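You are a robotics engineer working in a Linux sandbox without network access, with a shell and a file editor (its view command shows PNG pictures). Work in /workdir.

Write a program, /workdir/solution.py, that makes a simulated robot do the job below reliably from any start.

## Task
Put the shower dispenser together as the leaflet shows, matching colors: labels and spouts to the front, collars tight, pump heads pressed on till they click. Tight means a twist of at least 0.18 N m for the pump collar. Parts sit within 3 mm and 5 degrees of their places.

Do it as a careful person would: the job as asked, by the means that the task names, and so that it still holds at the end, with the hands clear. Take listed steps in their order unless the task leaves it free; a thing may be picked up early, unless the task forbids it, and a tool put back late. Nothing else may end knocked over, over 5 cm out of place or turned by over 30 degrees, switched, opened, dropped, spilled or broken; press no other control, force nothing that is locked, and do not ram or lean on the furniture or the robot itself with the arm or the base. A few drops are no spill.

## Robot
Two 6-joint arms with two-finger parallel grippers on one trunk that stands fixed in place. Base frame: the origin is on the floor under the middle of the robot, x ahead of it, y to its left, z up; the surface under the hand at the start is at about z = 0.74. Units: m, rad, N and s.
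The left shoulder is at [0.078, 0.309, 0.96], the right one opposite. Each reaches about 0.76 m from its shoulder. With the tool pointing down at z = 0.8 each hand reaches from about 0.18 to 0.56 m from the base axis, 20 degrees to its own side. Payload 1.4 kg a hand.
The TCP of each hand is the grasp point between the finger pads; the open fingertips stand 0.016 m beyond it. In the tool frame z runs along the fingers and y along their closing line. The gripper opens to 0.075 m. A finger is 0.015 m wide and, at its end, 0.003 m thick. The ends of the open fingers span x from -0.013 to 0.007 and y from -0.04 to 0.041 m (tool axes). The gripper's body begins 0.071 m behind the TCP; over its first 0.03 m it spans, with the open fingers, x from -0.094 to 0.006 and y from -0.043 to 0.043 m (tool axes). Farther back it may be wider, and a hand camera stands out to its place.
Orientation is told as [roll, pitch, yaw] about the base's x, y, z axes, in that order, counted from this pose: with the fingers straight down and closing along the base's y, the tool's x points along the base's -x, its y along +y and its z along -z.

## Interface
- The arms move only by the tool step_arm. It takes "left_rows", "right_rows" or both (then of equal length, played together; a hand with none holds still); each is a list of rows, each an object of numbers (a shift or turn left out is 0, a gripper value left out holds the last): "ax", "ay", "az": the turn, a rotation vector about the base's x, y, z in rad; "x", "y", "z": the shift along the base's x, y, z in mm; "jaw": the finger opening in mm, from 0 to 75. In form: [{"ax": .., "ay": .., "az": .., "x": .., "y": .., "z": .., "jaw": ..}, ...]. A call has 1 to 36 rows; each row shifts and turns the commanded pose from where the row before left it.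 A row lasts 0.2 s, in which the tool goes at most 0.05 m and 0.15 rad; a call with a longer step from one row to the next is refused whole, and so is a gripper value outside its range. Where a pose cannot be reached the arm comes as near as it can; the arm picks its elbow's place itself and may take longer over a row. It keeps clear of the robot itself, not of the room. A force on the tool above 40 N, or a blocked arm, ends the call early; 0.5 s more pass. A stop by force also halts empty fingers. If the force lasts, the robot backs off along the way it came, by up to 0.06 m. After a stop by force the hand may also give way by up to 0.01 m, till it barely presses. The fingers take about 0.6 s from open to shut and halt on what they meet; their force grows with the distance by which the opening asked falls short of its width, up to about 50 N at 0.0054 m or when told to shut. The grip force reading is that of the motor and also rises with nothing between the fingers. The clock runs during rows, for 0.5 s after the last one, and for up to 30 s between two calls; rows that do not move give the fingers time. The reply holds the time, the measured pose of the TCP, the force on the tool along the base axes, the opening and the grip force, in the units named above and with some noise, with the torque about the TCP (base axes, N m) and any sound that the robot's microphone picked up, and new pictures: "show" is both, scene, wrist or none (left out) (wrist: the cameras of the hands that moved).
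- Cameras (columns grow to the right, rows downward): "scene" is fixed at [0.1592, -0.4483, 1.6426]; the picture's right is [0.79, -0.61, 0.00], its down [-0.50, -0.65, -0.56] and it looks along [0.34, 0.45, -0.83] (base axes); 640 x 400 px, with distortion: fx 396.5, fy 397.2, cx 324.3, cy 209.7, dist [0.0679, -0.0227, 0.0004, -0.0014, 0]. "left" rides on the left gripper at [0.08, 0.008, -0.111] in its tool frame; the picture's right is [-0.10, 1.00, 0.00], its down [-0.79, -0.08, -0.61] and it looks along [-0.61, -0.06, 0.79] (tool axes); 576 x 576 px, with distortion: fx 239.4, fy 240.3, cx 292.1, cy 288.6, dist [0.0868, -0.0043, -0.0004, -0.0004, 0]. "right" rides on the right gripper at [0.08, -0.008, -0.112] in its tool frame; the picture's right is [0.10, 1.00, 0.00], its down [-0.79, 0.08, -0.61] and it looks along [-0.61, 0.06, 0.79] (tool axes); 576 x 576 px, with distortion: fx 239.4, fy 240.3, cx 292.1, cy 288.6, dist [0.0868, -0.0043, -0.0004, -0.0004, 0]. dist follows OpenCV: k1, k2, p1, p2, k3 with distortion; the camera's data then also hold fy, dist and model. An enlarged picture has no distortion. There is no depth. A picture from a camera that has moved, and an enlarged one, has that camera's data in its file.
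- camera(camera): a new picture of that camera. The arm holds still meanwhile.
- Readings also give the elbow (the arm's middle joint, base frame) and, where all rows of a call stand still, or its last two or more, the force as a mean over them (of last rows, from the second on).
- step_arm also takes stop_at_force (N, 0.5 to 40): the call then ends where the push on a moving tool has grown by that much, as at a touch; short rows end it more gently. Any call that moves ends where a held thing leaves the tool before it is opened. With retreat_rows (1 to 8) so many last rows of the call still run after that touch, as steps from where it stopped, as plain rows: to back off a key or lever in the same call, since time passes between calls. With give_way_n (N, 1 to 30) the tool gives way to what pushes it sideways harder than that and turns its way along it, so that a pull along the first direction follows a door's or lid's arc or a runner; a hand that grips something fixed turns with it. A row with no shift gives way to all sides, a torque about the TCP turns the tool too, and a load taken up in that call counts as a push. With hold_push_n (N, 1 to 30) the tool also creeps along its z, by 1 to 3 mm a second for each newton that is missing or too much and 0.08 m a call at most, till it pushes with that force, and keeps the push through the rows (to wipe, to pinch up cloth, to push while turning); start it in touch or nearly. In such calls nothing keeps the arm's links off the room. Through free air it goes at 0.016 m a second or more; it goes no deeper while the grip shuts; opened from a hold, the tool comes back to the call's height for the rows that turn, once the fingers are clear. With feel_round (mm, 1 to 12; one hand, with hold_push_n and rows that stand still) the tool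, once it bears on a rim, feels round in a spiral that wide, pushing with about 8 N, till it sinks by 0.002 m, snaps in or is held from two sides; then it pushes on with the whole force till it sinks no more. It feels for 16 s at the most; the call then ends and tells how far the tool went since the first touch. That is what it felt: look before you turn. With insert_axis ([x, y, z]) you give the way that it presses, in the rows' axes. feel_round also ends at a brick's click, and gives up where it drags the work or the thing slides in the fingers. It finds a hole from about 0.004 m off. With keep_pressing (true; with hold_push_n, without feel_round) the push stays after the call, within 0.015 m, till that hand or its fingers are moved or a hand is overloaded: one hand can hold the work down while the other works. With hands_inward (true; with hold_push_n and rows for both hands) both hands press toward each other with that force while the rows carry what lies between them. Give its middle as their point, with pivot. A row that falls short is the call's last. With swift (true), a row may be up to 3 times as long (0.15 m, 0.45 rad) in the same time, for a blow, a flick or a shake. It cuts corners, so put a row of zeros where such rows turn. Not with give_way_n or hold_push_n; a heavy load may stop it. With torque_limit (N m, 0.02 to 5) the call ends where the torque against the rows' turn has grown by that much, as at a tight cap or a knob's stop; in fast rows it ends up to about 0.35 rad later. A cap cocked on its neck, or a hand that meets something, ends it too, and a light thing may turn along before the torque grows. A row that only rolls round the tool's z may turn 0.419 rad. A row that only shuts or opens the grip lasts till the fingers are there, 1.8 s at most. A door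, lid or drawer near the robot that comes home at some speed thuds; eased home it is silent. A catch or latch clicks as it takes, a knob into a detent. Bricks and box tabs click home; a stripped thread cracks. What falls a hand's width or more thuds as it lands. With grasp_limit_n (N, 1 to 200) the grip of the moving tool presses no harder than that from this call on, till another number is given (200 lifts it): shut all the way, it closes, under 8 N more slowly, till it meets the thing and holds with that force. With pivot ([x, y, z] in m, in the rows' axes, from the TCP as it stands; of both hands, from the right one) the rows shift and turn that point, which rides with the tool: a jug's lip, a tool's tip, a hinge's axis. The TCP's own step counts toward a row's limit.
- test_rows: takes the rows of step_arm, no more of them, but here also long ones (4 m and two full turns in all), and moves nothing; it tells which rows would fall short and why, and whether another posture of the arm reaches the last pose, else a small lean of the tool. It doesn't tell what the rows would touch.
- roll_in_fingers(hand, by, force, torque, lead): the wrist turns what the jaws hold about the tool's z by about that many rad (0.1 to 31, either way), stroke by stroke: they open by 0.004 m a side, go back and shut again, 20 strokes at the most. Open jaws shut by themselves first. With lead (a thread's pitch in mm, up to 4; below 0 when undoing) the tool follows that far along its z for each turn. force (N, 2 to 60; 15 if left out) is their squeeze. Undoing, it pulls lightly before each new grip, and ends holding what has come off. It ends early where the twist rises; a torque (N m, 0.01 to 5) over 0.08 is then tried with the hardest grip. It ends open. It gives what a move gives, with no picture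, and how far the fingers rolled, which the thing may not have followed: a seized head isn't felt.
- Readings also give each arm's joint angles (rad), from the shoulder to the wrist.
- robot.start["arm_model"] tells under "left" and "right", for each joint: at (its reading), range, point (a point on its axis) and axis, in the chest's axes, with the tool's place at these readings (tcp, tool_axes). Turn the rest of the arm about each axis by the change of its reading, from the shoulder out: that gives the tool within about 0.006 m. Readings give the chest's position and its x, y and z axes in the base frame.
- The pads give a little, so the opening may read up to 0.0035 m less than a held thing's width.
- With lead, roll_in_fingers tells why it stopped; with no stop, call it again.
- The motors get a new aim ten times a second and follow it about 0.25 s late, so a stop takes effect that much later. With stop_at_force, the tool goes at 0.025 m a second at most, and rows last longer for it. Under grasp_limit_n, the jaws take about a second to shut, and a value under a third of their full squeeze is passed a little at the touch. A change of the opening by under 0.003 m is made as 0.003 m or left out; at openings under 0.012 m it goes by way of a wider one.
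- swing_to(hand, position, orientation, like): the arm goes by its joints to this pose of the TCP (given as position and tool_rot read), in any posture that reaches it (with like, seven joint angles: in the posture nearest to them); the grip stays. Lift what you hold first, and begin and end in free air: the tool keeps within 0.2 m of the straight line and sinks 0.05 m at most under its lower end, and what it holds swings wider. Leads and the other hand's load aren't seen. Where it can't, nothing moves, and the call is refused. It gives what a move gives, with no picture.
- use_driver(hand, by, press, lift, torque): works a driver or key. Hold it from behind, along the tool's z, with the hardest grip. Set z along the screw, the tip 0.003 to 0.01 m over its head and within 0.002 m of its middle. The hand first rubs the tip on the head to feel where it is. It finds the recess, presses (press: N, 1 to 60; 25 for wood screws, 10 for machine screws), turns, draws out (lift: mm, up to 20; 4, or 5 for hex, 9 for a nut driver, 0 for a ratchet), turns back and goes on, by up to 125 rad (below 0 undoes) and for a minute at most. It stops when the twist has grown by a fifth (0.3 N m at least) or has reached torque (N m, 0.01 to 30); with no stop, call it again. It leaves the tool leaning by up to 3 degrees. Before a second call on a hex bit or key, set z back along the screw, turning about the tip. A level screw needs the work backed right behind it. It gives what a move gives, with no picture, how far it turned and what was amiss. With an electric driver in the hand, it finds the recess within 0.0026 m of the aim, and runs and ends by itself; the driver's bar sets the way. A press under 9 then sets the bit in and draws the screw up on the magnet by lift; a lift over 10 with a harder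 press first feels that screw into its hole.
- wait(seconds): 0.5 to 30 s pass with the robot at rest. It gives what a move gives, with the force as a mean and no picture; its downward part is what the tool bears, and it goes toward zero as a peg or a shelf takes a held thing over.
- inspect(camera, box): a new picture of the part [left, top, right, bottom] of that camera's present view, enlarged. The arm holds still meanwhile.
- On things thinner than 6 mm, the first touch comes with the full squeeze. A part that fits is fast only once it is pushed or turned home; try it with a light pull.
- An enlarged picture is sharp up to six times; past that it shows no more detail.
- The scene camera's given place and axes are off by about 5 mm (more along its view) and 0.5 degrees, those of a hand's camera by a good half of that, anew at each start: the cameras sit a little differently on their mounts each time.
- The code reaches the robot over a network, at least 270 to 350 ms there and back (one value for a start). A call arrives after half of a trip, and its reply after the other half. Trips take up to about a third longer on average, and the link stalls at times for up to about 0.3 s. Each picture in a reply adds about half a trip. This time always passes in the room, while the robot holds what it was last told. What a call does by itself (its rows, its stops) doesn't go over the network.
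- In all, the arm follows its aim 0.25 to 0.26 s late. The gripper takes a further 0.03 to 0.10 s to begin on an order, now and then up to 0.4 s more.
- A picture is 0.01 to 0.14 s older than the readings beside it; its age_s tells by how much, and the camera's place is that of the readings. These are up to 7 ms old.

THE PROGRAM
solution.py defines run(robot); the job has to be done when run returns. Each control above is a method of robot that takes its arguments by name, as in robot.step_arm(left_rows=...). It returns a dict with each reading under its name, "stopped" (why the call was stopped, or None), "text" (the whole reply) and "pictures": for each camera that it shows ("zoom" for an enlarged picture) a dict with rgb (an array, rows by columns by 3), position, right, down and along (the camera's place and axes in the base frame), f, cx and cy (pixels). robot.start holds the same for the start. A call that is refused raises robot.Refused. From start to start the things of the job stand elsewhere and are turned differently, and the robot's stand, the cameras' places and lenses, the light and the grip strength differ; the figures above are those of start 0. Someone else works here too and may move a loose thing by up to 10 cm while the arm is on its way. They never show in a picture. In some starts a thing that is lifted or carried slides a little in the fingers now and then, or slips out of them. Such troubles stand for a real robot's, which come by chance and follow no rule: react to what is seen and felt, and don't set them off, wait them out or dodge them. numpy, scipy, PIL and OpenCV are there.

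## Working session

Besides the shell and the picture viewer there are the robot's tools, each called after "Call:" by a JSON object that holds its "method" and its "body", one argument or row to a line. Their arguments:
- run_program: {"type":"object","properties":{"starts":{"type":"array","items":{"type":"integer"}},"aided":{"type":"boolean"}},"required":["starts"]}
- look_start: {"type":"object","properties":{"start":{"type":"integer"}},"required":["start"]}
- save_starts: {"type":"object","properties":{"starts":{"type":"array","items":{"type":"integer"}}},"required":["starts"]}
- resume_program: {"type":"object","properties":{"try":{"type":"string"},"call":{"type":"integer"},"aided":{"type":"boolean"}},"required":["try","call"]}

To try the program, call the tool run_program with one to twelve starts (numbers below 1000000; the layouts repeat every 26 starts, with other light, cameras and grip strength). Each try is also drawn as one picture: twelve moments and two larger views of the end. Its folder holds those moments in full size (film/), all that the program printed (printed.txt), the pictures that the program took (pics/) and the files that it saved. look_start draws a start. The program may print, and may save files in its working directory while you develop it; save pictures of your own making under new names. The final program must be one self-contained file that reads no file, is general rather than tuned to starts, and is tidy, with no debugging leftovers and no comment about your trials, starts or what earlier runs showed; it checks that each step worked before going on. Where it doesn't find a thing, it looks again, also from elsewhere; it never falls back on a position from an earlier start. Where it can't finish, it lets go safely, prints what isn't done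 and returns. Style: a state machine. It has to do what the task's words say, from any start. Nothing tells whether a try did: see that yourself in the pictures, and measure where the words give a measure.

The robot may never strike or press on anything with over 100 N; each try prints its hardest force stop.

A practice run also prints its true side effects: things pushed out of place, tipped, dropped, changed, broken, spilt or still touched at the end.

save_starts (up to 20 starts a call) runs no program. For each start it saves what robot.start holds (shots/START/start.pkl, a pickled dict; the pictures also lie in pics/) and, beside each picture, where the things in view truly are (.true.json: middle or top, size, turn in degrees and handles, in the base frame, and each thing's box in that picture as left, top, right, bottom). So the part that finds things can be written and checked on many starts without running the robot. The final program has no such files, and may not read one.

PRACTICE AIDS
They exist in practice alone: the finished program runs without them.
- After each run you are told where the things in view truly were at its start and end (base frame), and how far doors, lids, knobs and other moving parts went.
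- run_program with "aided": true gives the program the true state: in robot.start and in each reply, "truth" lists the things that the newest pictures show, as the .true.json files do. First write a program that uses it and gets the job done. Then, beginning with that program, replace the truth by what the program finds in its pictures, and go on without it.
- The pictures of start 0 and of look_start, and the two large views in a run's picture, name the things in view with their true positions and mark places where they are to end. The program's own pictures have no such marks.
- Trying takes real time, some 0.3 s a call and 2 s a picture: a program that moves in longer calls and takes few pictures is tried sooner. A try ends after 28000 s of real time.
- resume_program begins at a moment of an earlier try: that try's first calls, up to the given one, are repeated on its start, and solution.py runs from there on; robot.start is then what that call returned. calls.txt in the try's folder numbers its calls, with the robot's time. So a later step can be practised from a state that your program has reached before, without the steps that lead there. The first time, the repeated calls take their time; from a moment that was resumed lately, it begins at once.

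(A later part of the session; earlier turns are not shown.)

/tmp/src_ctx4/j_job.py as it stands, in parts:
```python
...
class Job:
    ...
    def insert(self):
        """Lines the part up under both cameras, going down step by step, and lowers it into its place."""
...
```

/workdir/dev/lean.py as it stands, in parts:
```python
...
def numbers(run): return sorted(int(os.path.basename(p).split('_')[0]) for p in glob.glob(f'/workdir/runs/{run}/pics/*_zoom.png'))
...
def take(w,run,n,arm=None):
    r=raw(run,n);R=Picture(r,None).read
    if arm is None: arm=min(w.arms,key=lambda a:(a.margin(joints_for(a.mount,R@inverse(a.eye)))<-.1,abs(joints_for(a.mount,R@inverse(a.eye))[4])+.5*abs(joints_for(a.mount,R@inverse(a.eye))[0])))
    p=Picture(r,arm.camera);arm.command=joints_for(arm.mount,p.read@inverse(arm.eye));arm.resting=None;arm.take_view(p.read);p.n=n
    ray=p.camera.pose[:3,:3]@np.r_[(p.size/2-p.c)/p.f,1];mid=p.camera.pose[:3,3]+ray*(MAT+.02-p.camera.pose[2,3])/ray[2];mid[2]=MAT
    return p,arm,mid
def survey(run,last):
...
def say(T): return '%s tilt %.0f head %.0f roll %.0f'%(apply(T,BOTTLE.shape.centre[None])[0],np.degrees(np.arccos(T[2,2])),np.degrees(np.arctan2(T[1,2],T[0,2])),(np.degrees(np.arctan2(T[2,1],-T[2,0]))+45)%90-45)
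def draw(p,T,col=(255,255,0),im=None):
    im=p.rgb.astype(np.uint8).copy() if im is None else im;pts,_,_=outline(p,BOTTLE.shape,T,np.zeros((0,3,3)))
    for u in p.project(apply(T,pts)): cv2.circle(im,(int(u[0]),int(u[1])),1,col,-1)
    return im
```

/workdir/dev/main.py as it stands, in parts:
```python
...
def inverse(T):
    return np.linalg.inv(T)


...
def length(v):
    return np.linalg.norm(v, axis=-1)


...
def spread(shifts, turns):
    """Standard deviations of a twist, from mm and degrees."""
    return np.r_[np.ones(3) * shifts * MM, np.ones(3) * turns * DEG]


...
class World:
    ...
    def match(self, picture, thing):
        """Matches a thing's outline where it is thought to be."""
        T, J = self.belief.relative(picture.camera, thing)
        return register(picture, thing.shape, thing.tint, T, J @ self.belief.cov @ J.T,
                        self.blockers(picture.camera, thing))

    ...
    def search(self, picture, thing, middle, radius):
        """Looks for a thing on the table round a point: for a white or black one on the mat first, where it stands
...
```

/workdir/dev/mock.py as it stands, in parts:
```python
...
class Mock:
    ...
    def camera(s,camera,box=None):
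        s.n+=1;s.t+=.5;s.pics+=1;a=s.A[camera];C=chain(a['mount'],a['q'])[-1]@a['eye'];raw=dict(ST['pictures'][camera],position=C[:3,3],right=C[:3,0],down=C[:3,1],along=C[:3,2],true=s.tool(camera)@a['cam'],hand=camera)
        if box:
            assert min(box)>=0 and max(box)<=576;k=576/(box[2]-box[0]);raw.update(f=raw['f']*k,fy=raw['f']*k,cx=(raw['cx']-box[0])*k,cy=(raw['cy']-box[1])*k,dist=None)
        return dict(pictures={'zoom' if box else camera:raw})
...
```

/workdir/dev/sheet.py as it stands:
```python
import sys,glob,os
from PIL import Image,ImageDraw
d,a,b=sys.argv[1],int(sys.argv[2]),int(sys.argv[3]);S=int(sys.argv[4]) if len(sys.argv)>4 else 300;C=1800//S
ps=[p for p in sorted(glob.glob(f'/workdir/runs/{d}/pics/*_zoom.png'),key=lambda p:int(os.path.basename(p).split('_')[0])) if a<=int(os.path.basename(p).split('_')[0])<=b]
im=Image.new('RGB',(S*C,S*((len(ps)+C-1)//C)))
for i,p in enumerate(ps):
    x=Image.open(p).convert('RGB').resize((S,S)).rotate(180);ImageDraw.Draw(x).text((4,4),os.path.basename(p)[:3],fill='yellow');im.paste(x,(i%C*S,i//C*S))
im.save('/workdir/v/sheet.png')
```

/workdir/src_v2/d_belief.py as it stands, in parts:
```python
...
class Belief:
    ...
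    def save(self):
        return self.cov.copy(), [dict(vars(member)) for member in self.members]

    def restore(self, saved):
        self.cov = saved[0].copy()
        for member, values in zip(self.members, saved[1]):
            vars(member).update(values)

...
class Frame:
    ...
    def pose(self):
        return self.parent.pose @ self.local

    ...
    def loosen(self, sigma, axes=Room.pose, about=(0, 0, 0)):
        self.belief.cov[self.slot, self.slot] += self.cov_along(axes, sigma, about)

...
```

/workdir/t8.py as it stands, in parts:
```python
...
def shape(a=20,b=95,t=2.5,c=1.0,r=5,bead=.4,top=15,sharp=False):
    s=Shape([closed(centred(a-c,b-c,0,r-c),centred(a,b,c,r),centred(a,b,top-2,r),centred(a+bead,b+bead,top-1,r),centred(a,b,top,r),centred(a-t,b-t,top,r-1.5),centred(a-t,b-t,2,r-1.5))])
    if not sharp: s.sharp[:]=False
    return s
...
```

View /workdir/v/a.png

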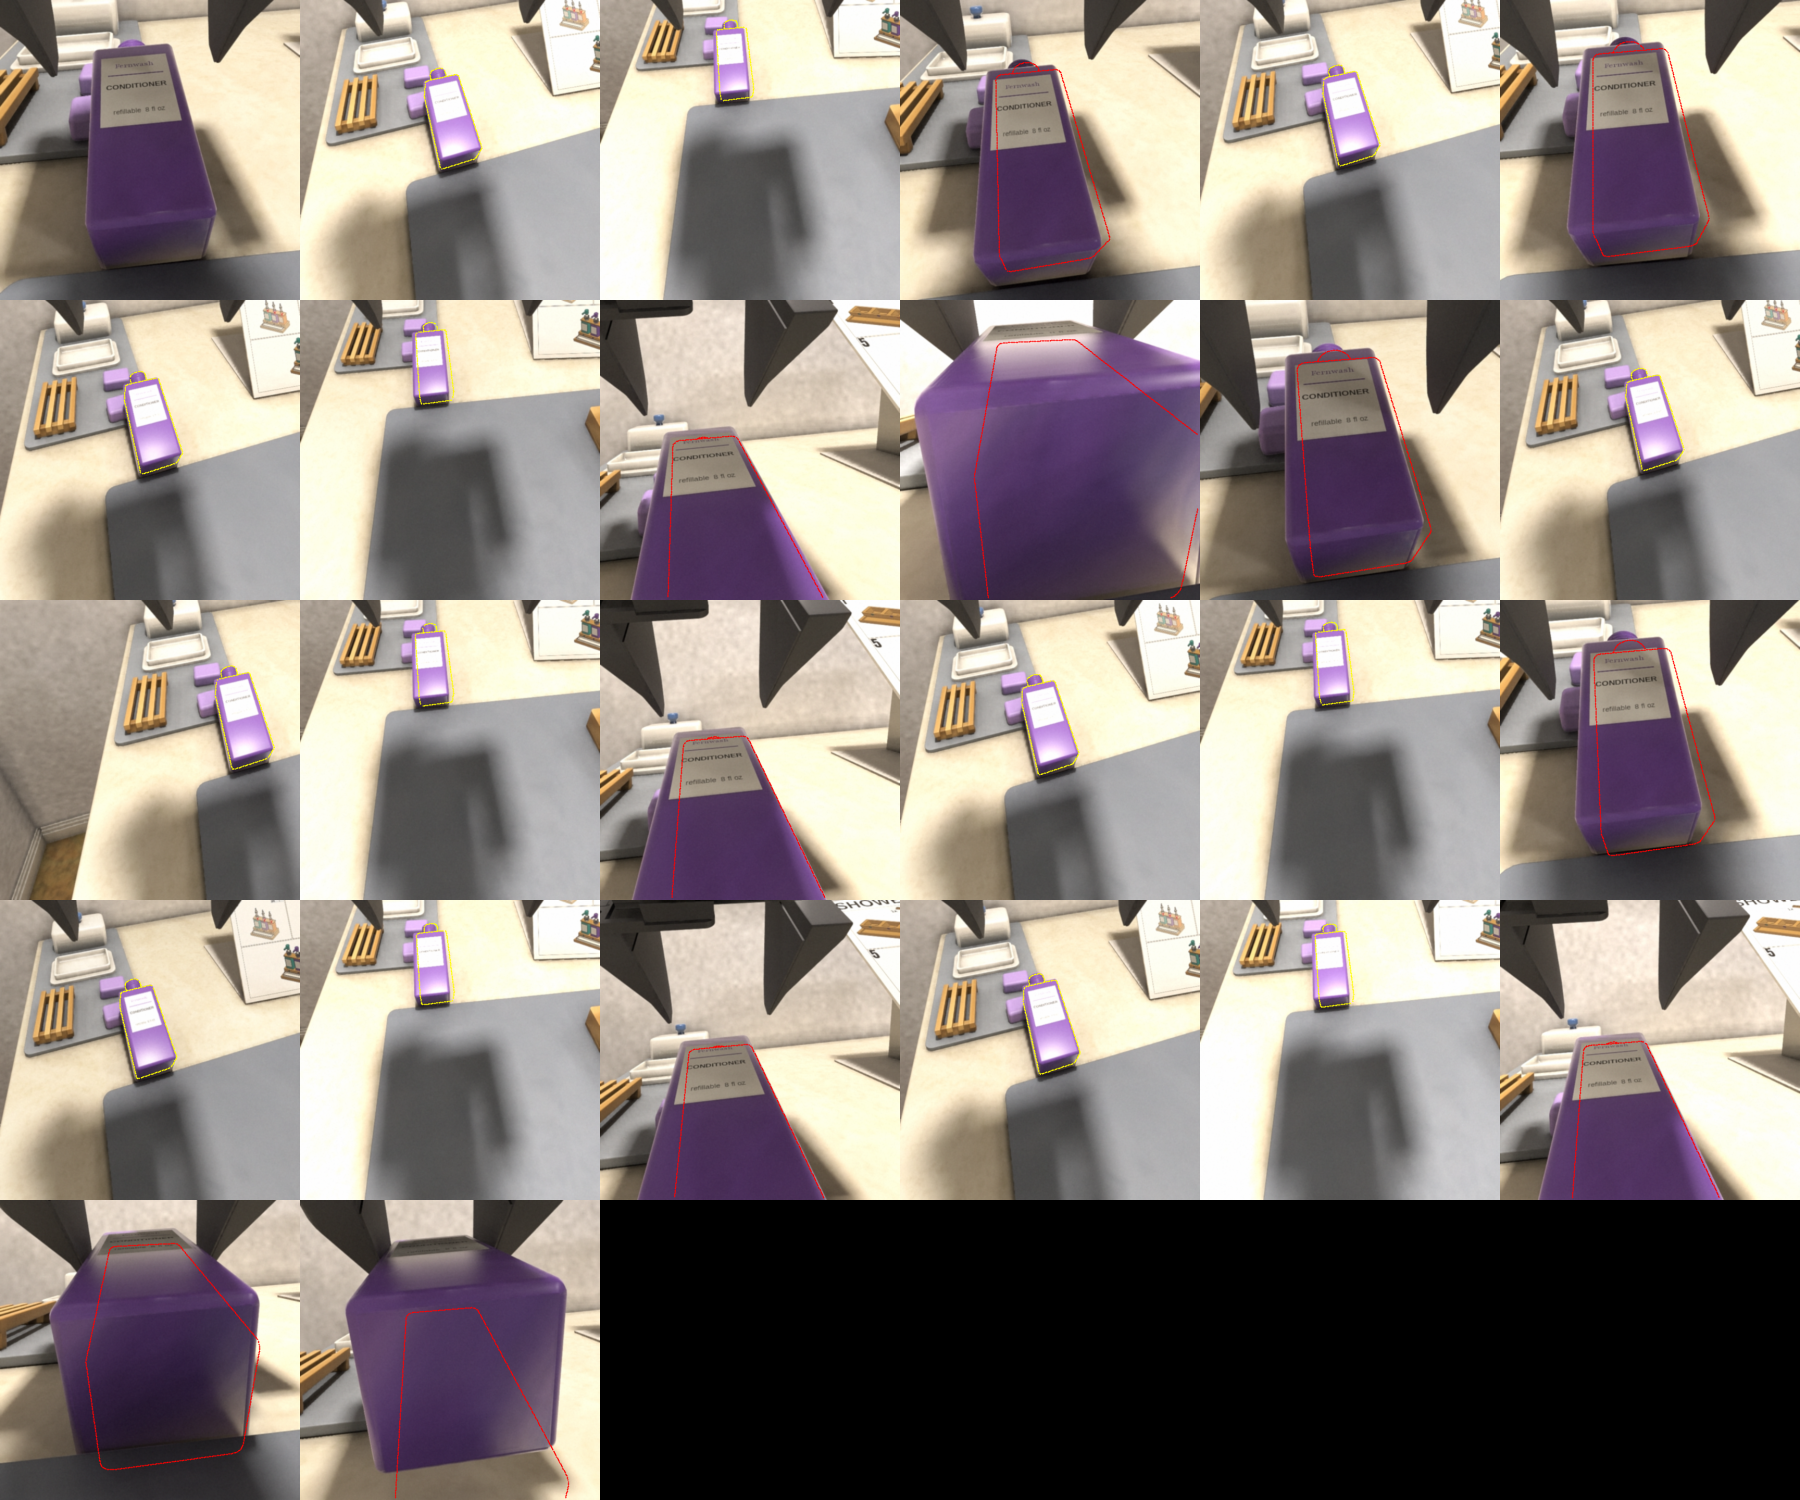

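```bash
cd /workdir; cat > /tmp/l2.py <<'EOF'
import sys;sys.path.insert(0,'/workdir/dev')
from lean import *
run,last,a,z=sys.argv[1],*map(int,sys.argv[2:5]);C=np.array(eval(sys.argv[5]))
w=survey(run,last);b=w.bottles[1];left=w.arms[0];print(b.known,say(b.pose));ims=[]
for t in w.things:
    if t not in(w.holder,w.rack,b): t.known=False
base=None
for n in [n for n in numbers(run) if a<=n<=z]:
    p,arm,mid=take(w,run,n,left);d=length(p.camera.pose[:3,3]-C)
    if d>.28:
        k=b.known;b.known=False;r=w.search(p,b,mid,.18);b.known=k or r;print(n,'far',r,say(b.pose))
    elif b.known:
        s=w.belief.save();out=[]
        for sp in (spread([2,2,.1],[.1,.1,2]),spread(3,2),spread(5,3),spread(7,4),spread(10,6)):
            b.loosen(sp,about=b.shape.centre);m=w.match(p,b);out.append('%.2f'%m.support);w.belief.restore(s);s=w.belief.save()
        print(n,'near',out,m.points,say(p.camera.pose@m.T));ims.append(draw(p,m.T,im=draw(p,inverse(p.camera.pose)@b.pose,(255,0,0))))
ims=[cv2.resize(i[::-1,::-1],(300,300),interpolation=cv2.INTER_AREA) for i in ims];ims+=[ims[0]*0]*(-len(ims)%6)
cv2.imwrite('/workdir/v/a.png',np.vstack([np.hstack(ims[i:i+6]) for i in range(0,len(ims),6)])[...,::-1])
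EOF
python3 /tmp/l2.py 028_start1068 31 139 196 "[.665,.451,.785]"; python3 dev/sheet.py 028_start1089 130 260 225; cat src/d_belief.py | sed -n 60,116p
```

```text
7 found purple head [0.315 0.302 0.76 ] 0
9 found teal bottle [0.409 0.417 0.811] 0
9 found orange bottle [0.497 0.297 0.812] 1
9 found teal head [0.316 0.446 0.76 ] 0
9 found orange head [0.316 0.376 0.76 ] 0
21 found rack [ 0.548 -0.131  0.807] 0
False [0.    0.    0.065] tilt 0 head 0 roll 0
141 far True [0.664 0.449 0.775] tilt 66 head 2 roll 2
143 far False [0.664 0.449 0.775] tilt 66 head 2 roll 2
146 near ['0.30', '0.32', '0.51', '0.55', '0.43'] 451 [0.662 0.453 0.787] tilt 71 head 0 roll -1
148 far False [0.664 0.449 0.775] tilt 66 head 2 roll 2
151 near ['0.25', '0.26', '0.49', '0.53', '0.52'] 503 [0.654 0.453 0.784] tilt 70 head 0 roll -1
153 far False [0.664 0.449 0.775] tilt 66 head 2 roll 2
155 far False [0.664 0.449 0.775] tilt 66 head 2 roll 2
158 near ['0.26', '0.26', '0.63', '0.62', '0.62'] 330 [0.651 0.454 0.786] tilt 71 head 1 roll 1
160 near ['0.22', '0.18', '0.14', '0.15', '0.08'] 503 [0.656 0.456 0.783] tilt 64 head 8 roll -2
164 near ['0.21', '0.23', '0.26', '0.51', '0.30'] 445 [0.675 0.455 0.786] tilt 77 head 2 roll 1
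166 far False [0.664 0.449 0.775] tilt 66 head 2 roll 2
167 far False [0.664 0.449 0.775] tilt 66 head 2 roll 2
169 far False [0.664 0.449 0.775] tilt 66 head 2 roll 2
172 near ['0.24', '0.25', '0.52', '0.53', '0.54'] 326 [0.65  0.454 0.785] tilt 70 head 0 roll 1
174 far True [0.663 0.449 0.775] tilt 67 head 2 roll 2
176 far False [0.663 0.449 0.775] tilt 67 head 2 roll 2
179 near ['0.26', '0.56', '0.56', '0.56', '0.55'] 488 [0.657 0.455 0.787] tilt 70 head 0 roll 3
181 far False [0.663 0.449 0.775] tilt 67 head 2 roll 2
183 far False [0.663 0.449 0.775] tilt 67 head 2 roll 2
186 near ['0.26', '0.26', '0.61', '0.61', '0.61'] 311 [0.65  0.453 0.785] tilt 70 head 0 roll 1
188 far False [0.663 0.449 0.775] tilt 67 head 2 roll 2
190 far False [0.663 0.449 0.775] tilt 67 head 2 roll 2
193 near ['0.24', '0.24', '0.59', '0.58', '0.60'] 315 [0.65  0.453 0.785] tilt 70 head 1 roll 1
195 near ['0.29', '0.28', '0.27', '0.26', '0.25'] 486 [0.667 0.458 0.781] tilt 58 head 1 roll 1
    """The frame that all others hang on."""
    pose = np.eye(4)

    @staticmethod
    def jacobian():
        return 0.0


class Frame:
    """An estimated pose that rides on a parent frame."""

    def __init__(self, belief, parent, local, sigma):
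        self.belief, self.parent, self.local = belief, parent, local
        self.slot = belief.add(self, sigma)

    @property
    def pose(self):
        return self.parent.pose @ self.local

    def jacobian(self):
        J = np.zeros((6, len(self.belief.cov)))
        J[:, self.slot] = adjoint(self.pose)
        return J + self.parent.jacobian()

    def correct(self, step):
        self.local = self.local @ motion(step)

    def cov_along(self, axes, sigma, about=(0, 0, 0)):
        """The covariance of a twist whose deviations are given along other axes, about a point of this frame."""
        A = adjoint(pose(self.pose[:3, :3].T @ axes[:3, :3], about))
        return (A * sigma ** 2) @ A.T

    def loosen(self, sigma, axes=Room.pose, about=(0, 0, 0)):
        self.belief.cov[self.slot, self.slot] += self.cov_along(axes, sigma, about)

    def restart(self, parent, T, sigma, about=(0, 0, 0)):
        """Forgets what was known, and takes the frame to be at the pose T."""
        self.parent, self.local = parent, inverse(parent.pose) @ T
        self.belief.cov[self.slot] = self.belief.cov[:, self.slot] = 0
        self.loosen(sigma, about=about)

    def hang_on(self, parent):
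        """Lets the frame ride on another parent from now on, with all that is known of it."""
        self.local, J = self.belief.relative(parent, self)
        self.parent = parent
        cov = self.belief.cov
        cov[self.slot] = J @ cov
        cov[:, self.slot] = cov @ J.T

    def rename(self, change):
        """Turns the frame within its thing, by one of the thing's symmetries."""
        A, cov = adjoint(inverse(change)), self.belief.cov
        self.local = self.local @ change
        cov[self.slot] = A @ cov[self.slot]
        cov[:, self.slot] = cov[:, self.slot] @ A.T
```

View /workdir/v/a.png

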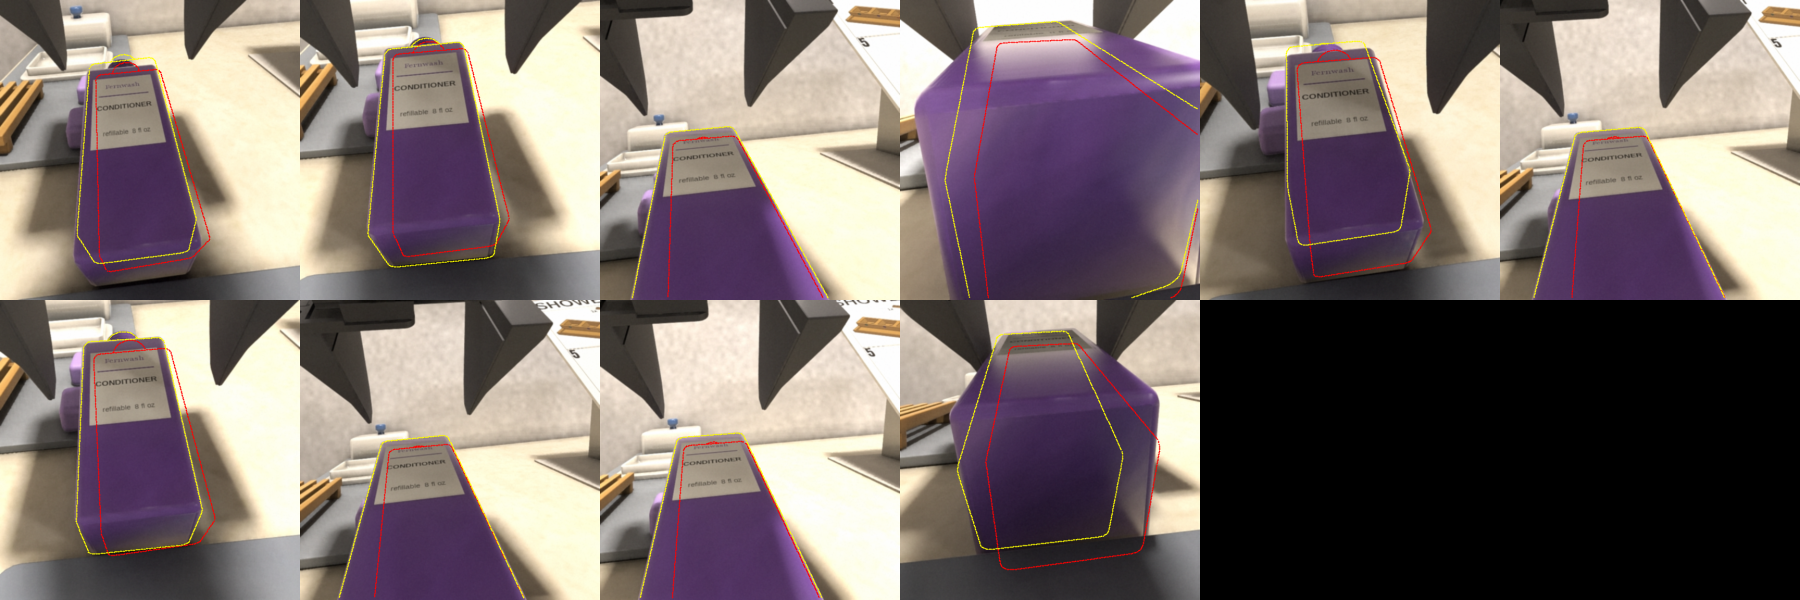

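View /workdir/v/sheet.png

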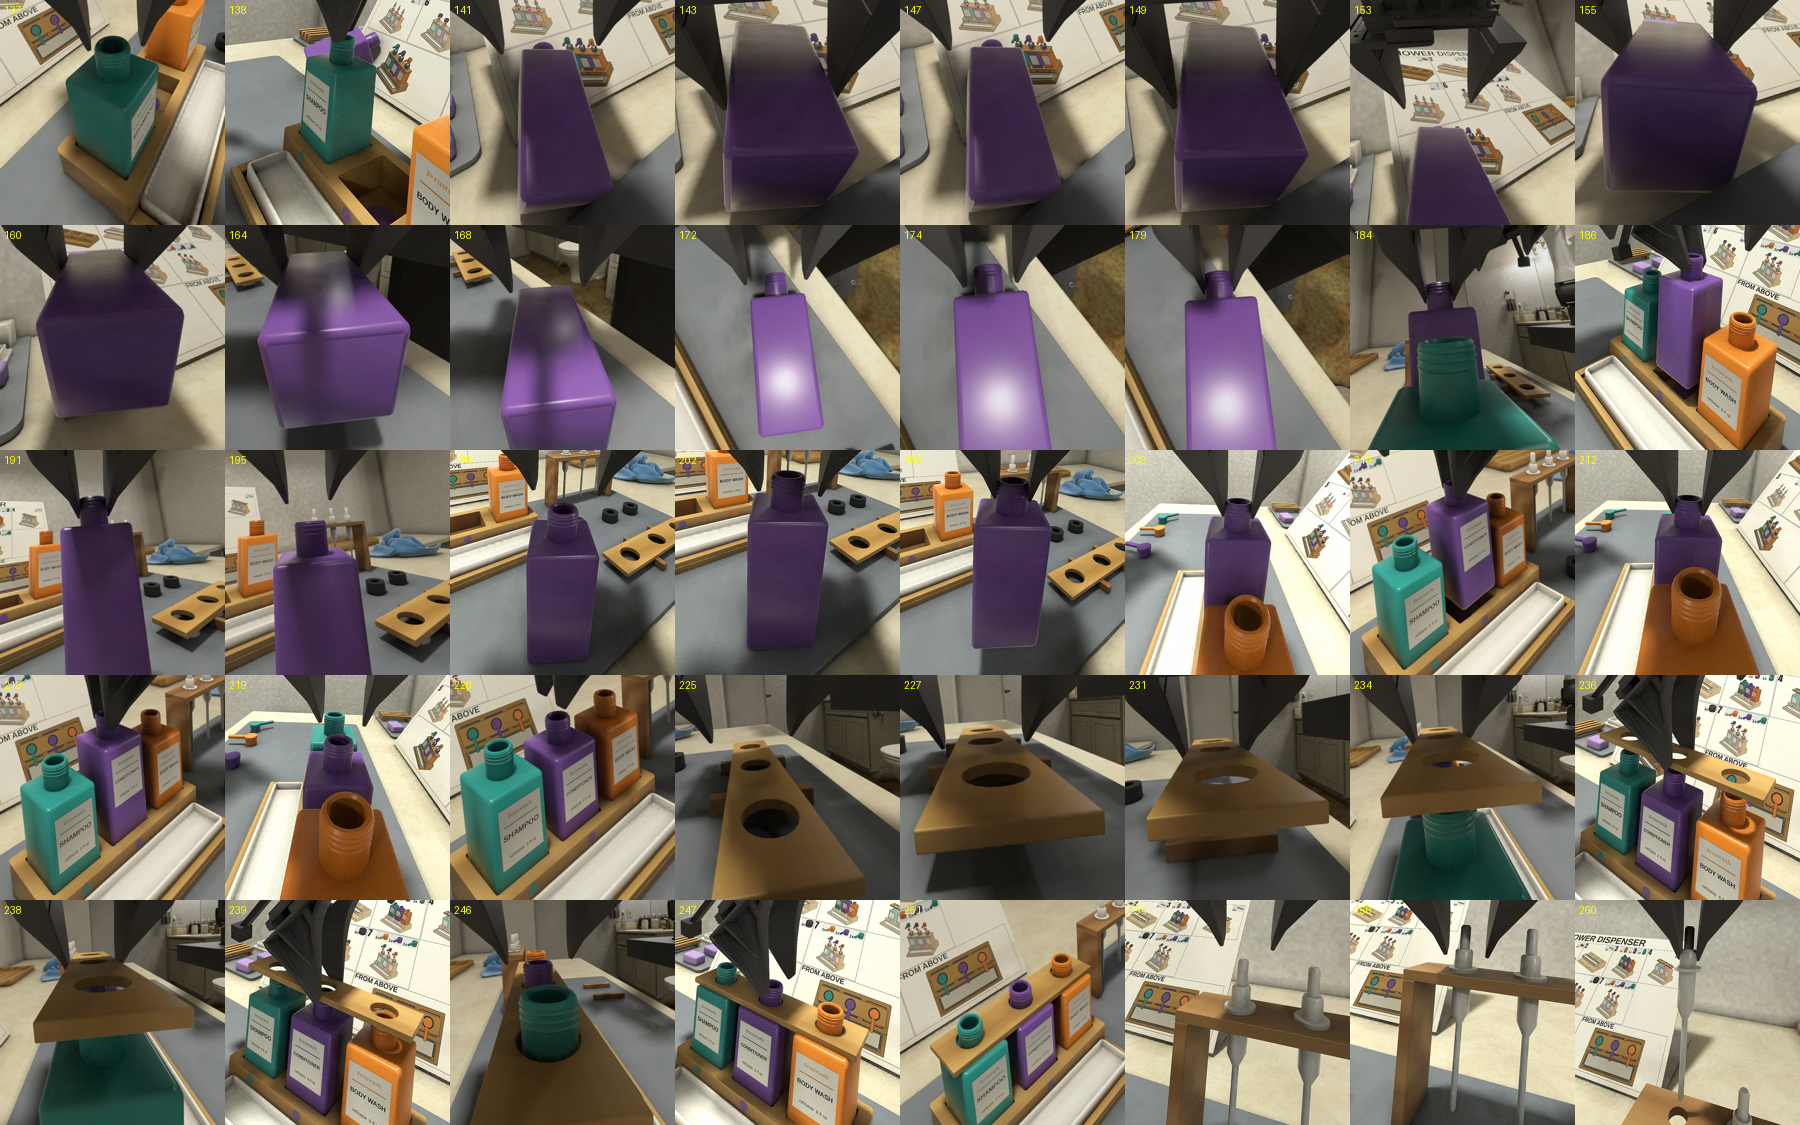

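```bash
cd /workdir; ls; ls src; cmp solution.py dev/main.py && echo same; wc -l solution.py; grep -n "def doubt" -A40 src/g_world.py
```

```text
E006.pkl
armdata.pkl
build.sh
cams006.pkl
dev
err007.pkl
err007b.pkl
errD.pkl
heads.pkl
kin0.py
mont.py
ov.py
pics
rack006.pkl
runs
shots
solution.py
src
src_ctx10
src_ctx8
src_ctx9
src_v1
src_v2
start0
t.py
t2.py
t3.py
t4.py
t5.py
t6.py
t7.py
t8.py
t9.py
v
a_geometry.py
b_shapes.py
c_vision.py
d_belief.py
e_arm.py
f_parts.py
g_world.py
h_planner.py
i_driver.py
j_job.py
same
2334 solution.py
122:    def doubt(self, things):
123-        """Allows for things having slid in the fingers or over the table, and for larger errors of the arms."""
124-        for thing in dict.fromkeys([thing, *thing.bearers][-1] for thing in things):
125-            if self.carried(thing):
126-                pads = apply(inverse(thing.local), np.array([[0, 0, PAD]]))[0]
127-                thing.loosen(spread([4, 0.5, 4], [2, 9, 2]), thing.parent.pose, pads)
128-                spin = 5.2 * MM / length(thing.shape.points[:, :2]).max()
129-                thing.loosen(spread(0, [0, 0, spin / DEG]), thing.pose)
130-            else:
131-                thing.loosen(spread([5, 5, 0.1], [0.05, 0.05, 3]), about=thing.shape.centre)
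132-        for arm in self.arms:
133-            arm.posture.fade(np.full(6, 0.6), 2.2)
134-
135-    def check_mount(self, picture, arm):
136-        """Finds from the fingers' outline where the camera sits on its hand."""
137-        T, J = self.belief.relative(arm.camera, arm)
138-        shape = hand_shape(round(arm.width / MM))
139-        match = register(picture, shape, 'black', T, J @ self.belief.cov @ J.T, np.zeros((0, 3, 3)))
140-        if match.support > 0.36:
141-            self.belief.learn(arm.camera, arm, match.T, 0.3 * match.info, 0.3 * match.pull)
142-
143-    def laid(self, kind, rest, spot):
144-        """The poses of a kind of thing that lies in one way at a spot, at its several yaws."""
145-        centre = apply(rest.pose, kind.shape.centre[None])[0]
146-        return shift(*spot[:2], self.ground(spot[None], 0.01)[0]) @ turn(Z, rest.yaws) @ shift(*-centre[:2]) @ rest.pose
147-
148-    def guesses(self, chart, kind, middle, radius):
149-        """Poses on the table at which a chart may show a kind of thing, the likeliest first."""
150-        found = []
151-        for rest in kind.rests:
152-            height = MAT + apply(rest.pose, kind.shape.centre[None])[0, Z]
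153-            for spot in chart.spots(middle, radius, height, kind.size):
154-                fits = chart.overlay(kind.shape, self.laid(kind, rest, spot), 0.008 + 0.7 * kind.shape.radius)
155-                found += [(score, T, rest) for score, T in sorted(fits, key=lambda fit: -fit[0])[:2]]
156-        found.sort(key=lambda guess: guess[2].handicap - guess[0])
157-        return [(T, rest) for score, T, rest in found[:4 + len(kind.rests)] if score > max(0.3, 0.6 * found[0][0])]
158-
159-    def search(self, picture, thing, middle, radius):
160-        """Looks for a thing on the table round a point: for a white or black one on the mat first, where it stands
161-        out, and then in front of the leaflet. Tells whether it was found."""
162-        kind, bodies = thing.kind, self.bodies(thing)
```

```bash
cd /workdir; grep -n "def approach" -A75 src/*.py | cut -d- -f3- | head -150; grep -n "def spread" -A14 src/*.py
```

```text
src/j_job.py:313:    def approach(self):
        """Puts one hand's camera on watch and the other hand over the part, and sees that the part is still there."""
        world, move, thing = self.world, self.move, self.step.thing
        arm = move.arm
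        q = arm.joints(withdrawn(*self.over(thing, move.grip)))
        if move.final:
            self.post_at_place(q)
        self.go(arm, q, opening(move.width, FINGER_ROOM + 3 * MM))
        thing.loosen(spread([2, 2, 0.1], [0.1, 0.1, 2]), about=thing.shape.centre)
        things = [*thing.bearers[::-1], thing]
        seen = self.look([arm], thing.points, 0.02, *things, insist=things)[0]
        if seen[-1] <= 0:
            gone = things[0] if seen[0] < 0 and things[0] is world.rack else thing
            gone.known = False
            raise Trouble(f'the {gone.name} is not where it was seen')
        change = twist_of(inverse(arm.pose) @ withdrawn(*self.over(thing, move.grip)))
        if length(change[:3]) < 0.025 and length(change[3:]) < 12 * DEG and not thing.mislabelled:
            return self.grasp
        self.step.failures += 1
        return self.choose

    def grasp(self):
        """Takes the part, lifts it, and sees how it sits in the fingers."""
        driver, move, thing = self.driver, self.move, self.step.thing
        arm = move.arm
        tool, height = self.over(thing, move.grip)
        way = withdrawn(tool, [height, height - 0.012, 0.004])
        on_line = length((way[0] - arm.pose)[:2, 3]) < 0.005
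        driver.glide(arm, *way[int(on_line):], jaw=opening(move.width, FINGER_ROOM))
        seen = self.look([arm], thing.points, 0.01, *thing.bearers[::-1], thing, insist=[thing])
        if seen[0, -1] < 0 and self.step.failures % 3 < 2:
            raise Trouble(f'the {thing.name} is not between the fingers')
        driver.settle(arm, thing.pose @ move.grip, (0, 0, PAD), 1.5 * MM)
        driver.set_jaw(arm, max(move.width - SQUEEZE, 0.0))
        if abs(arm.width - move.width) > PAD_GIVE:
            raise Trouble(f'the fingers closed to {arm.width / MM:.0f} mm on the {thing.name}')
        self.origin, self.setbacks, stuck = thing.pose, 0, self.step.stuck
        thing.hang_on(arm)
        arm.held = thing
        pad = apply(thing.local @ move.grip, np.array([[0, 0, PAD]]))[0]
        thing.local = shift(y=-pad[Y]) @ thing.local
        thing.loosen(spread([1, 1, 1], 2), arm.pose, apply(move.grip, np.array([[0, 0, PAD]]))[0])
        if stuck:
            return self.press if thing.kind is HEAD else self.slide
        driver.glide(arm, shift(z=thing.kind.lift) @ arm.pose, pace=0.02)
        if not self.sees(arm, thing, 0.015):
            raise Trouble(f'the {thing.name} is not in the hand as it should be')
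        return self.carry

    def place(self, height):
        """The pose of the held part at a height over where it is to go."""
        move, step = self.move, self.step
        if not move.final:
            return shift(z=height) @ move.target
        aside = np.interp(height, (12 * MM, 22 * MM), step.thing.kind.aside) * MM
        return step.goal @ shift(aside, 0, height) @ inverse(step.goal) @ step.goal_like(move.target)

    def target(self, height):
        return self.place(height) @ inverse(self.step.thing.local)

    def miss(self):
        """How far the held part's foot is beside its way down, and how high it is over its place."""
        thing = self.step.thing
        foot = apply(thing.pose, thing.kind.foot)
        height = apply(inverse(self.place(0.0)), foot)[:, Z].mean()
        return length((foot - apply(self.place(height), thing.kind.foot))[:, :2]).mean(), height

    def aim(self, height):
        """Moves the held part to a height on its way down: by a nudge if it is nearly there."""
        arm, thing, tool = self.move.arm, self.step.thing, self.target(height)
        beside, over = self.miss()
        if beside > 0.006 or abs(over - height) > 0.016 or length(rotvec(tool @ inverse(arm.pose))) > 2 * DEG:
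            self.driver.glide(arm, tool)
        else:
            self.driver.nudge(arm, tool, apply(thing.local, thing.kind.foot))

src/a_geometry.py:99:def spread(shifts, turns):
src/a_geometry.py-100-    """Standard deviations of a twist, from mm and degrees."""
src/a_geometry.py-101-    return np.r_[np.ones(3) * shifts * MM, np.ones(3) * turns * DEG]
src/a_geometry.py-102-
src/a_geometry.py-103-
src/a_geometry.py-104-# ---------------------------------------------------------------------------------------------------- kinematics
src/a_geometry.py-105-
src/a_geometry.py-106-SIDES = {'left': 1.0, 'right': -1.0}
src/a_geometry.py-107-DOWN = turn(Y, np.pi)
src/a_geometry.py-108-UPPER_ARM, FOREARM, WRIST = 0.264, np.array([0.245, 0.0, 0.06]), 0.074
src/a_geometry.py-109-TCP = np.array([0.044, 0.0, 0.1663])
src/a_geometry.py-110-ELBOW_BEND = np.arctan2(FOREARM[Z], FOREARM[X])
src/a_geometry.py-111-AXES = (Z, Y, Y, Y, X, Z)
src/a_geometry.py-112-LINKS = (np.eye(4), shift(x=0.02), shift(z=UPPER_ARM) @ turn(Y, -np.pi / 2), shift(*FOREARM) @ turn(Y, -np.pi / 2),
src/a_geometry.py-113-         shift(z=-WRIST), np.eye(4))
```

```bash
cd /workdir; sed -n 1,121p src/g_world.py; sed -n 159,260p src/g_world.py
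```

```text
# ----------------------------------------------------------------------------------------------------- the world

BOARD_IN_RACK, BOARD_IN_HOLDER = shift(-0.11, 0.26), shift(-0.045)
BOARD_HALF, TABLE_AREA = np.array([0.16, 0.39]), np.array([[-0.21, -0.52], [0.36, 0.56]])
LEAFLET = shift(0.18) @ turn(Y, 24 * DEG), Shape([block(0, 80, -185, 185, 0, 290)])
TRAY = shift(0.25, 0.39), Shape([block(0, 330, -100, 100, -8, 12)])
BARS = np.eye(4), Shape([block(-131, -63, y - 5, y + 5, 0, 12) for y in (-289, -221)])
PLATFORM = np.eye(4), Shape([block(-300, 162, -420, 420, 500, 950)])


class World:
    """What is known of the arms and the things, and how pictures add to it."""

    def __init__(self, start):
        self.belief = belief = Belief()
        self.arms = [Arm(belief, name, start) for name in SIDES]
        self.holder, self.rack = Thing(belief, 'holder', HOLDER, 'wood'), Thing(belief, 'rack', RACK, 'wood')
        self.trough, self.yoke = Thing(belief, 'trough', TROUGH, 'white'), Thing(belief, 'yoke', YOKE, 'wood')
        self.bottles = [Thing(belief, colour + ' bottle', BOTTLE, colour) for colour in COLOURS]
        self.heads = [Thing(belief, colour + ' head', HEAD, tint)
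                      for colour, tint in zip(COLOURS, ('teal', 'purple', 'light orange'))]
        self.pumps = [Thing(belief, f'pump {k}', PUMP, 'white') for k in (1, 2, 3)]
        self.collars = [Thing(belief, f'collar {k}', COLLAR, 'black') for k in (1, 2, 3)]
        self.things = [self.holder, self.rack, *self.bottles, self.yoke, self.trough, *self.pumps, *self.collars,
                       *self.heads]

    @property
    def board(self):
        return self.rack.pose @ BOARD_IN_RACK if self.rack.known else self.holder.pose @ BOARD_IN_HOLDER

    def other(self, arm):
        return self.arms[arm is self.arms[0]]

    def known(self, *but):
        return [thing for thing in self.things if thing not in but and all(t.known for t in [thing, *thing.bearers])]

    def carried(self, thing):
        return any(arm.held is thing for arm in self.arms)

    def ground(self, points, border=0.0):
        """The height of the mat or the table under points."""
        if not (self.rack.known or self.holder.known):
            return np.full(points.shape[:-1], MAT)
        on_board = (np.abs(apply(inverse(self.board), points)[..., :2]) < BOARD_HALF + border).all(-1)
        return np.where(on_board, MAT, TABLE)

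    def on_table(self, points):
        if not (self.rack.known or self.holder.known):
            return np.ones(points.shape[:-1], bool)
        xy = apply(inverse(self.board), points)[..., :2]
        return ((xy > TABLE_AREA[0]) & (xy < TABLE_AREA[1])).all(-1)

    def before_leaflet(self, points):
        return self.on_table(points) & (points[..., X] < (self.board @ LEAFLET[0])[X, 3])

    def obstacles(self, *but):
        """The poses and shapes of all that stands in the way."""
        found = [(thing.pose, thing.shape) for thing in self.known(*but) if not self.carried(thing)] + [PLATFORM]
        if self.rack.known or self.holder.known:
            found += [(self.board @ T, shape) for T, shape in (TRAY, BARS)]
            found += [(shift(self.board[X, 3], 0, MAT) @ LEAFLET[0], LEAFLET[1])]
        return found

    def bodies(self, but=None):
        """The poses and shapes of all that may hide a thing."""
        return ([(thing.pose, thing.shape) for thing in self.known(but)]
                + [(arm.pose, hand_shape(round(arm.width / MM))) for arm in self.arms])

    def blockers(self, camera, but=None):
        view = inverse(camera.pose)
        return np.vstack([apply(view @ T, shape.triangles) for T, shape in self.bodies(but)])

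    def match(self, picture, thing):
        """Matches a thing's outline where it is thought to be."""
        T, J = self.belief.relative(picture.camera, thing)
        return register(picture, thing.shape, thing.tint, T, J @ self.belief.cov @ J.T,
                        self.blockers(picture.camera, thing))

    def match_guess(self, picture, thing, T, rest):
        """Matches a thing's outline from a guessed pose, of which only the place in the picture is sure."""
        seen, J = inverse(picture.camera.pose) @ T, adjoint(inverse(T)) @ picture.camera.jacobian()
        A = adjoint(pose(T[:3, :3].T, thing.shape.centre))
        cov = J @ self.belief.cov @ J.T + (A * rest.sigma ** 2) @ A.T + 1e-12 * np.eye(6)
        across = skew(unit(apply(seen, thing.shape.centre[None])[0])) @ seen[:3, :3]
        H = np.c_[across, -across @ skew(thing.shape.centre)] / (0.002 + 0.04 * thing.shape.radius)
        return register(picture, thing.shape, thing.tint, seen, np.linalg.inv(np.linalg.inv(cov) + H.T @ H),
                        self.blockers(picture.camera, thing))

    def check(self, picture, thing):
        """Corrects the estimate by a thing in a picture, if it is there. Gives the match."""
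        match = self.match(picture, thing)
        if match.points >= 20 and match.support > thing.kind.needed:
            self.belief.learn(picture.camera, thing, match.T, match.info, match.pull)
        return match

    def watch(self, pictures, things, insist=()):
        """Corrects the estimate by some things in some pictures. Gives, for each picture and thing, 1 if it is there,
        -1 if it is not, and 0 if that can't be seen. To insist on a thing is to allow, where the outlines fit badly,
        that it has slid or that the arms are farther off than they use to be."""
        def worth(matches):
            return sum(max(m.support - thing.kind.needed, -0.03) * min(m.points / 100, 1)
                       for (_, thing), m in matches.items())

        before = self.belief.save()
        matches = {(picture, thing): self.check(picture, thing) for picture in pictures for thing in things}
        if insist and any(m.points >= 20 and m.support < thing.kind.needed + 0.12 * (m.points >= 60)
                          for (_, thing), m in matches.items() if thing in insist or m.points >= 60):
            first = self.belief.save()
            self.belief.restore(before)
            self.doubt(insist)
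            wider = {pair: self.check(*pair) for pair in sorted(matches, key=lambda pair: -matches[pair].points)}
            if worth(wider) > worth(matches) + 0.12:
                matches = wider
            else:
                self.belief.restore(first)
        seen = {pair: np.sign(m.support - pair[1].kind.needed) * (m.points >= 20) for pair, m in matches.items()}
        for (picture, thing), there in seen.items():
            if there > 0:
                self.read_label(picture, thing)
        return np.array([[seen[picture, thing] for thing in things] for picture in pictures])

    def search(self, picture, thing, middle, radius):
        """Looks for a thing on the table round a point: for a white or black one on the mat first, where it stands
        out, and then in front of the leaflet. Tells whether it was found."""
        kind, bodies = thing.kind, self.bodies(thing)
        allowed = self.on_table if thing.tint in HUES else lambda places: self.ground(places, -0.006) == MAT
        chart = Chart(picture, thing.tint, bodies, allowed)
        if self.adopt(chart, thing, self.guesses(chart, kind, middle, radius), kind.support, 0.38):
            return True
        if thing.tint in HUES:
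            return False
        chart = Chart(picture, thing.tint, bodies, self.before_leaflet)
        if thing.tint == 'black':
            return self.adopt(chart, thing, self.guesses(chart, kind, middle, radius), kind.support + 0.12, 0.38)
        fits = sorted(chart.trace(kind.shape, self.laid(kind, kind.rests[0], middle), radius), key=lambda fit: -fit[0])
        guesses = [(T, kind.rests[0]) for score, T in fits[:4] if score > 0.4]
        return self.adopt(chart, thing, guesses, kind.support + 0.05, -np.inf)

    def adopt(self, chart, thing, guesses, least_support, least_score):
        """Takes the best of some guesses for a thing, if its outline is there and it stands out well enough."""
        picture, found = chart.picture, []
        for T, rest in guesses:
            match = self.match_guess(picture, thing, T, rest)
            there = picture.camera.pose @ match.T
            centre = apply(there, thing.shape.centre[None])
            score = chart.overlay(thing.shape, there[None], 0.0)[0][0]
            free = all(o.shape.distance(apply(inverse(o.pose), centre))[0] > 0.004 for o in self.known(thing))
            whole = picture.inside(picture.project(apply(match.T, thing.shape.points))).mean() > 0.75
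            support = match.support - rest.handicap
            if free and whole and match.points >= 40 and support > least_support and score > least_score:
                found.append((score + support, T, rest, match))
        if not found:
            return False
        _, T, rest, match = max(found, key=lambda entry: entry[0])
        thing.restart(Room, T, rest.sigma, thing.shape.centre)
        thing.known, thing.label = True, np.zeros(4)
        self.belief.learn(picture.camera, thing, match.T, match.info, match.pull)
        self.read_label(picture, thing)
        return True

    def read_dots(self, picture):
        """How much of each colour a picture, if there is one, shows on the floor of each socket."""
        if picture is None:
            return np.zeros((len(COLOURS), len(SOCKETS)))
        spots = np.array([[(SOCKET_X + r * np.cos(a), y + r * np.sin(a), FLOOR) for r in (3, 7, 11) for a in range(6)]
                          for y in SOCKETS]) * MM
        uv = picture.project(apply(inverse(picture.camera.pose) @ self.holder.pose, spots))
        return np.array([(sample(picture.likeness(colour), uv) * picture.inside(uv)).mean(1) for colour in COLOURS])

    def read_label(self, picture, bottle):
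        """Gathers which face of a bottle has the label, by how much lighter it is just within the label's top and
        bottom edges than just beyond them. Newer pictures count for more."""
        if bottle.kind is not BOTTLE:
            return
        T, blockers = inverse(picture.camera.pose) @ bottle.pose, self.blockers(picture.camera, bottle)
        pairs = np.array([(-26, y, z) for edge in ((90, 98), (48, 40)) for y in range(-15, 16, 5) for z in edge]) * MM
        for k in range(4):
            face = T @ turn(Z, k * np.pi / 2)
            P = apply(face, pairs)
            uv = picture.project(P)
            seen = (picture.inside(uv) & (unit(P) @ face[:3, X] > 0.2) & ~hidden(P, blockers)).reshape(-1, 2).all(1)
            if seen.sum() >= 5:
                light = np.log(sample(picture.rgb, uv.reshape(-1, 2, 2))[seen] + 10)
                lighter = np.median(light[:, 0] - light[:, 1], 0).max()
                bottle.label[k] = 0.7 * bottle.label[k] + np.clip((lighter - 0.42) / 0.2, -1, 1)
```

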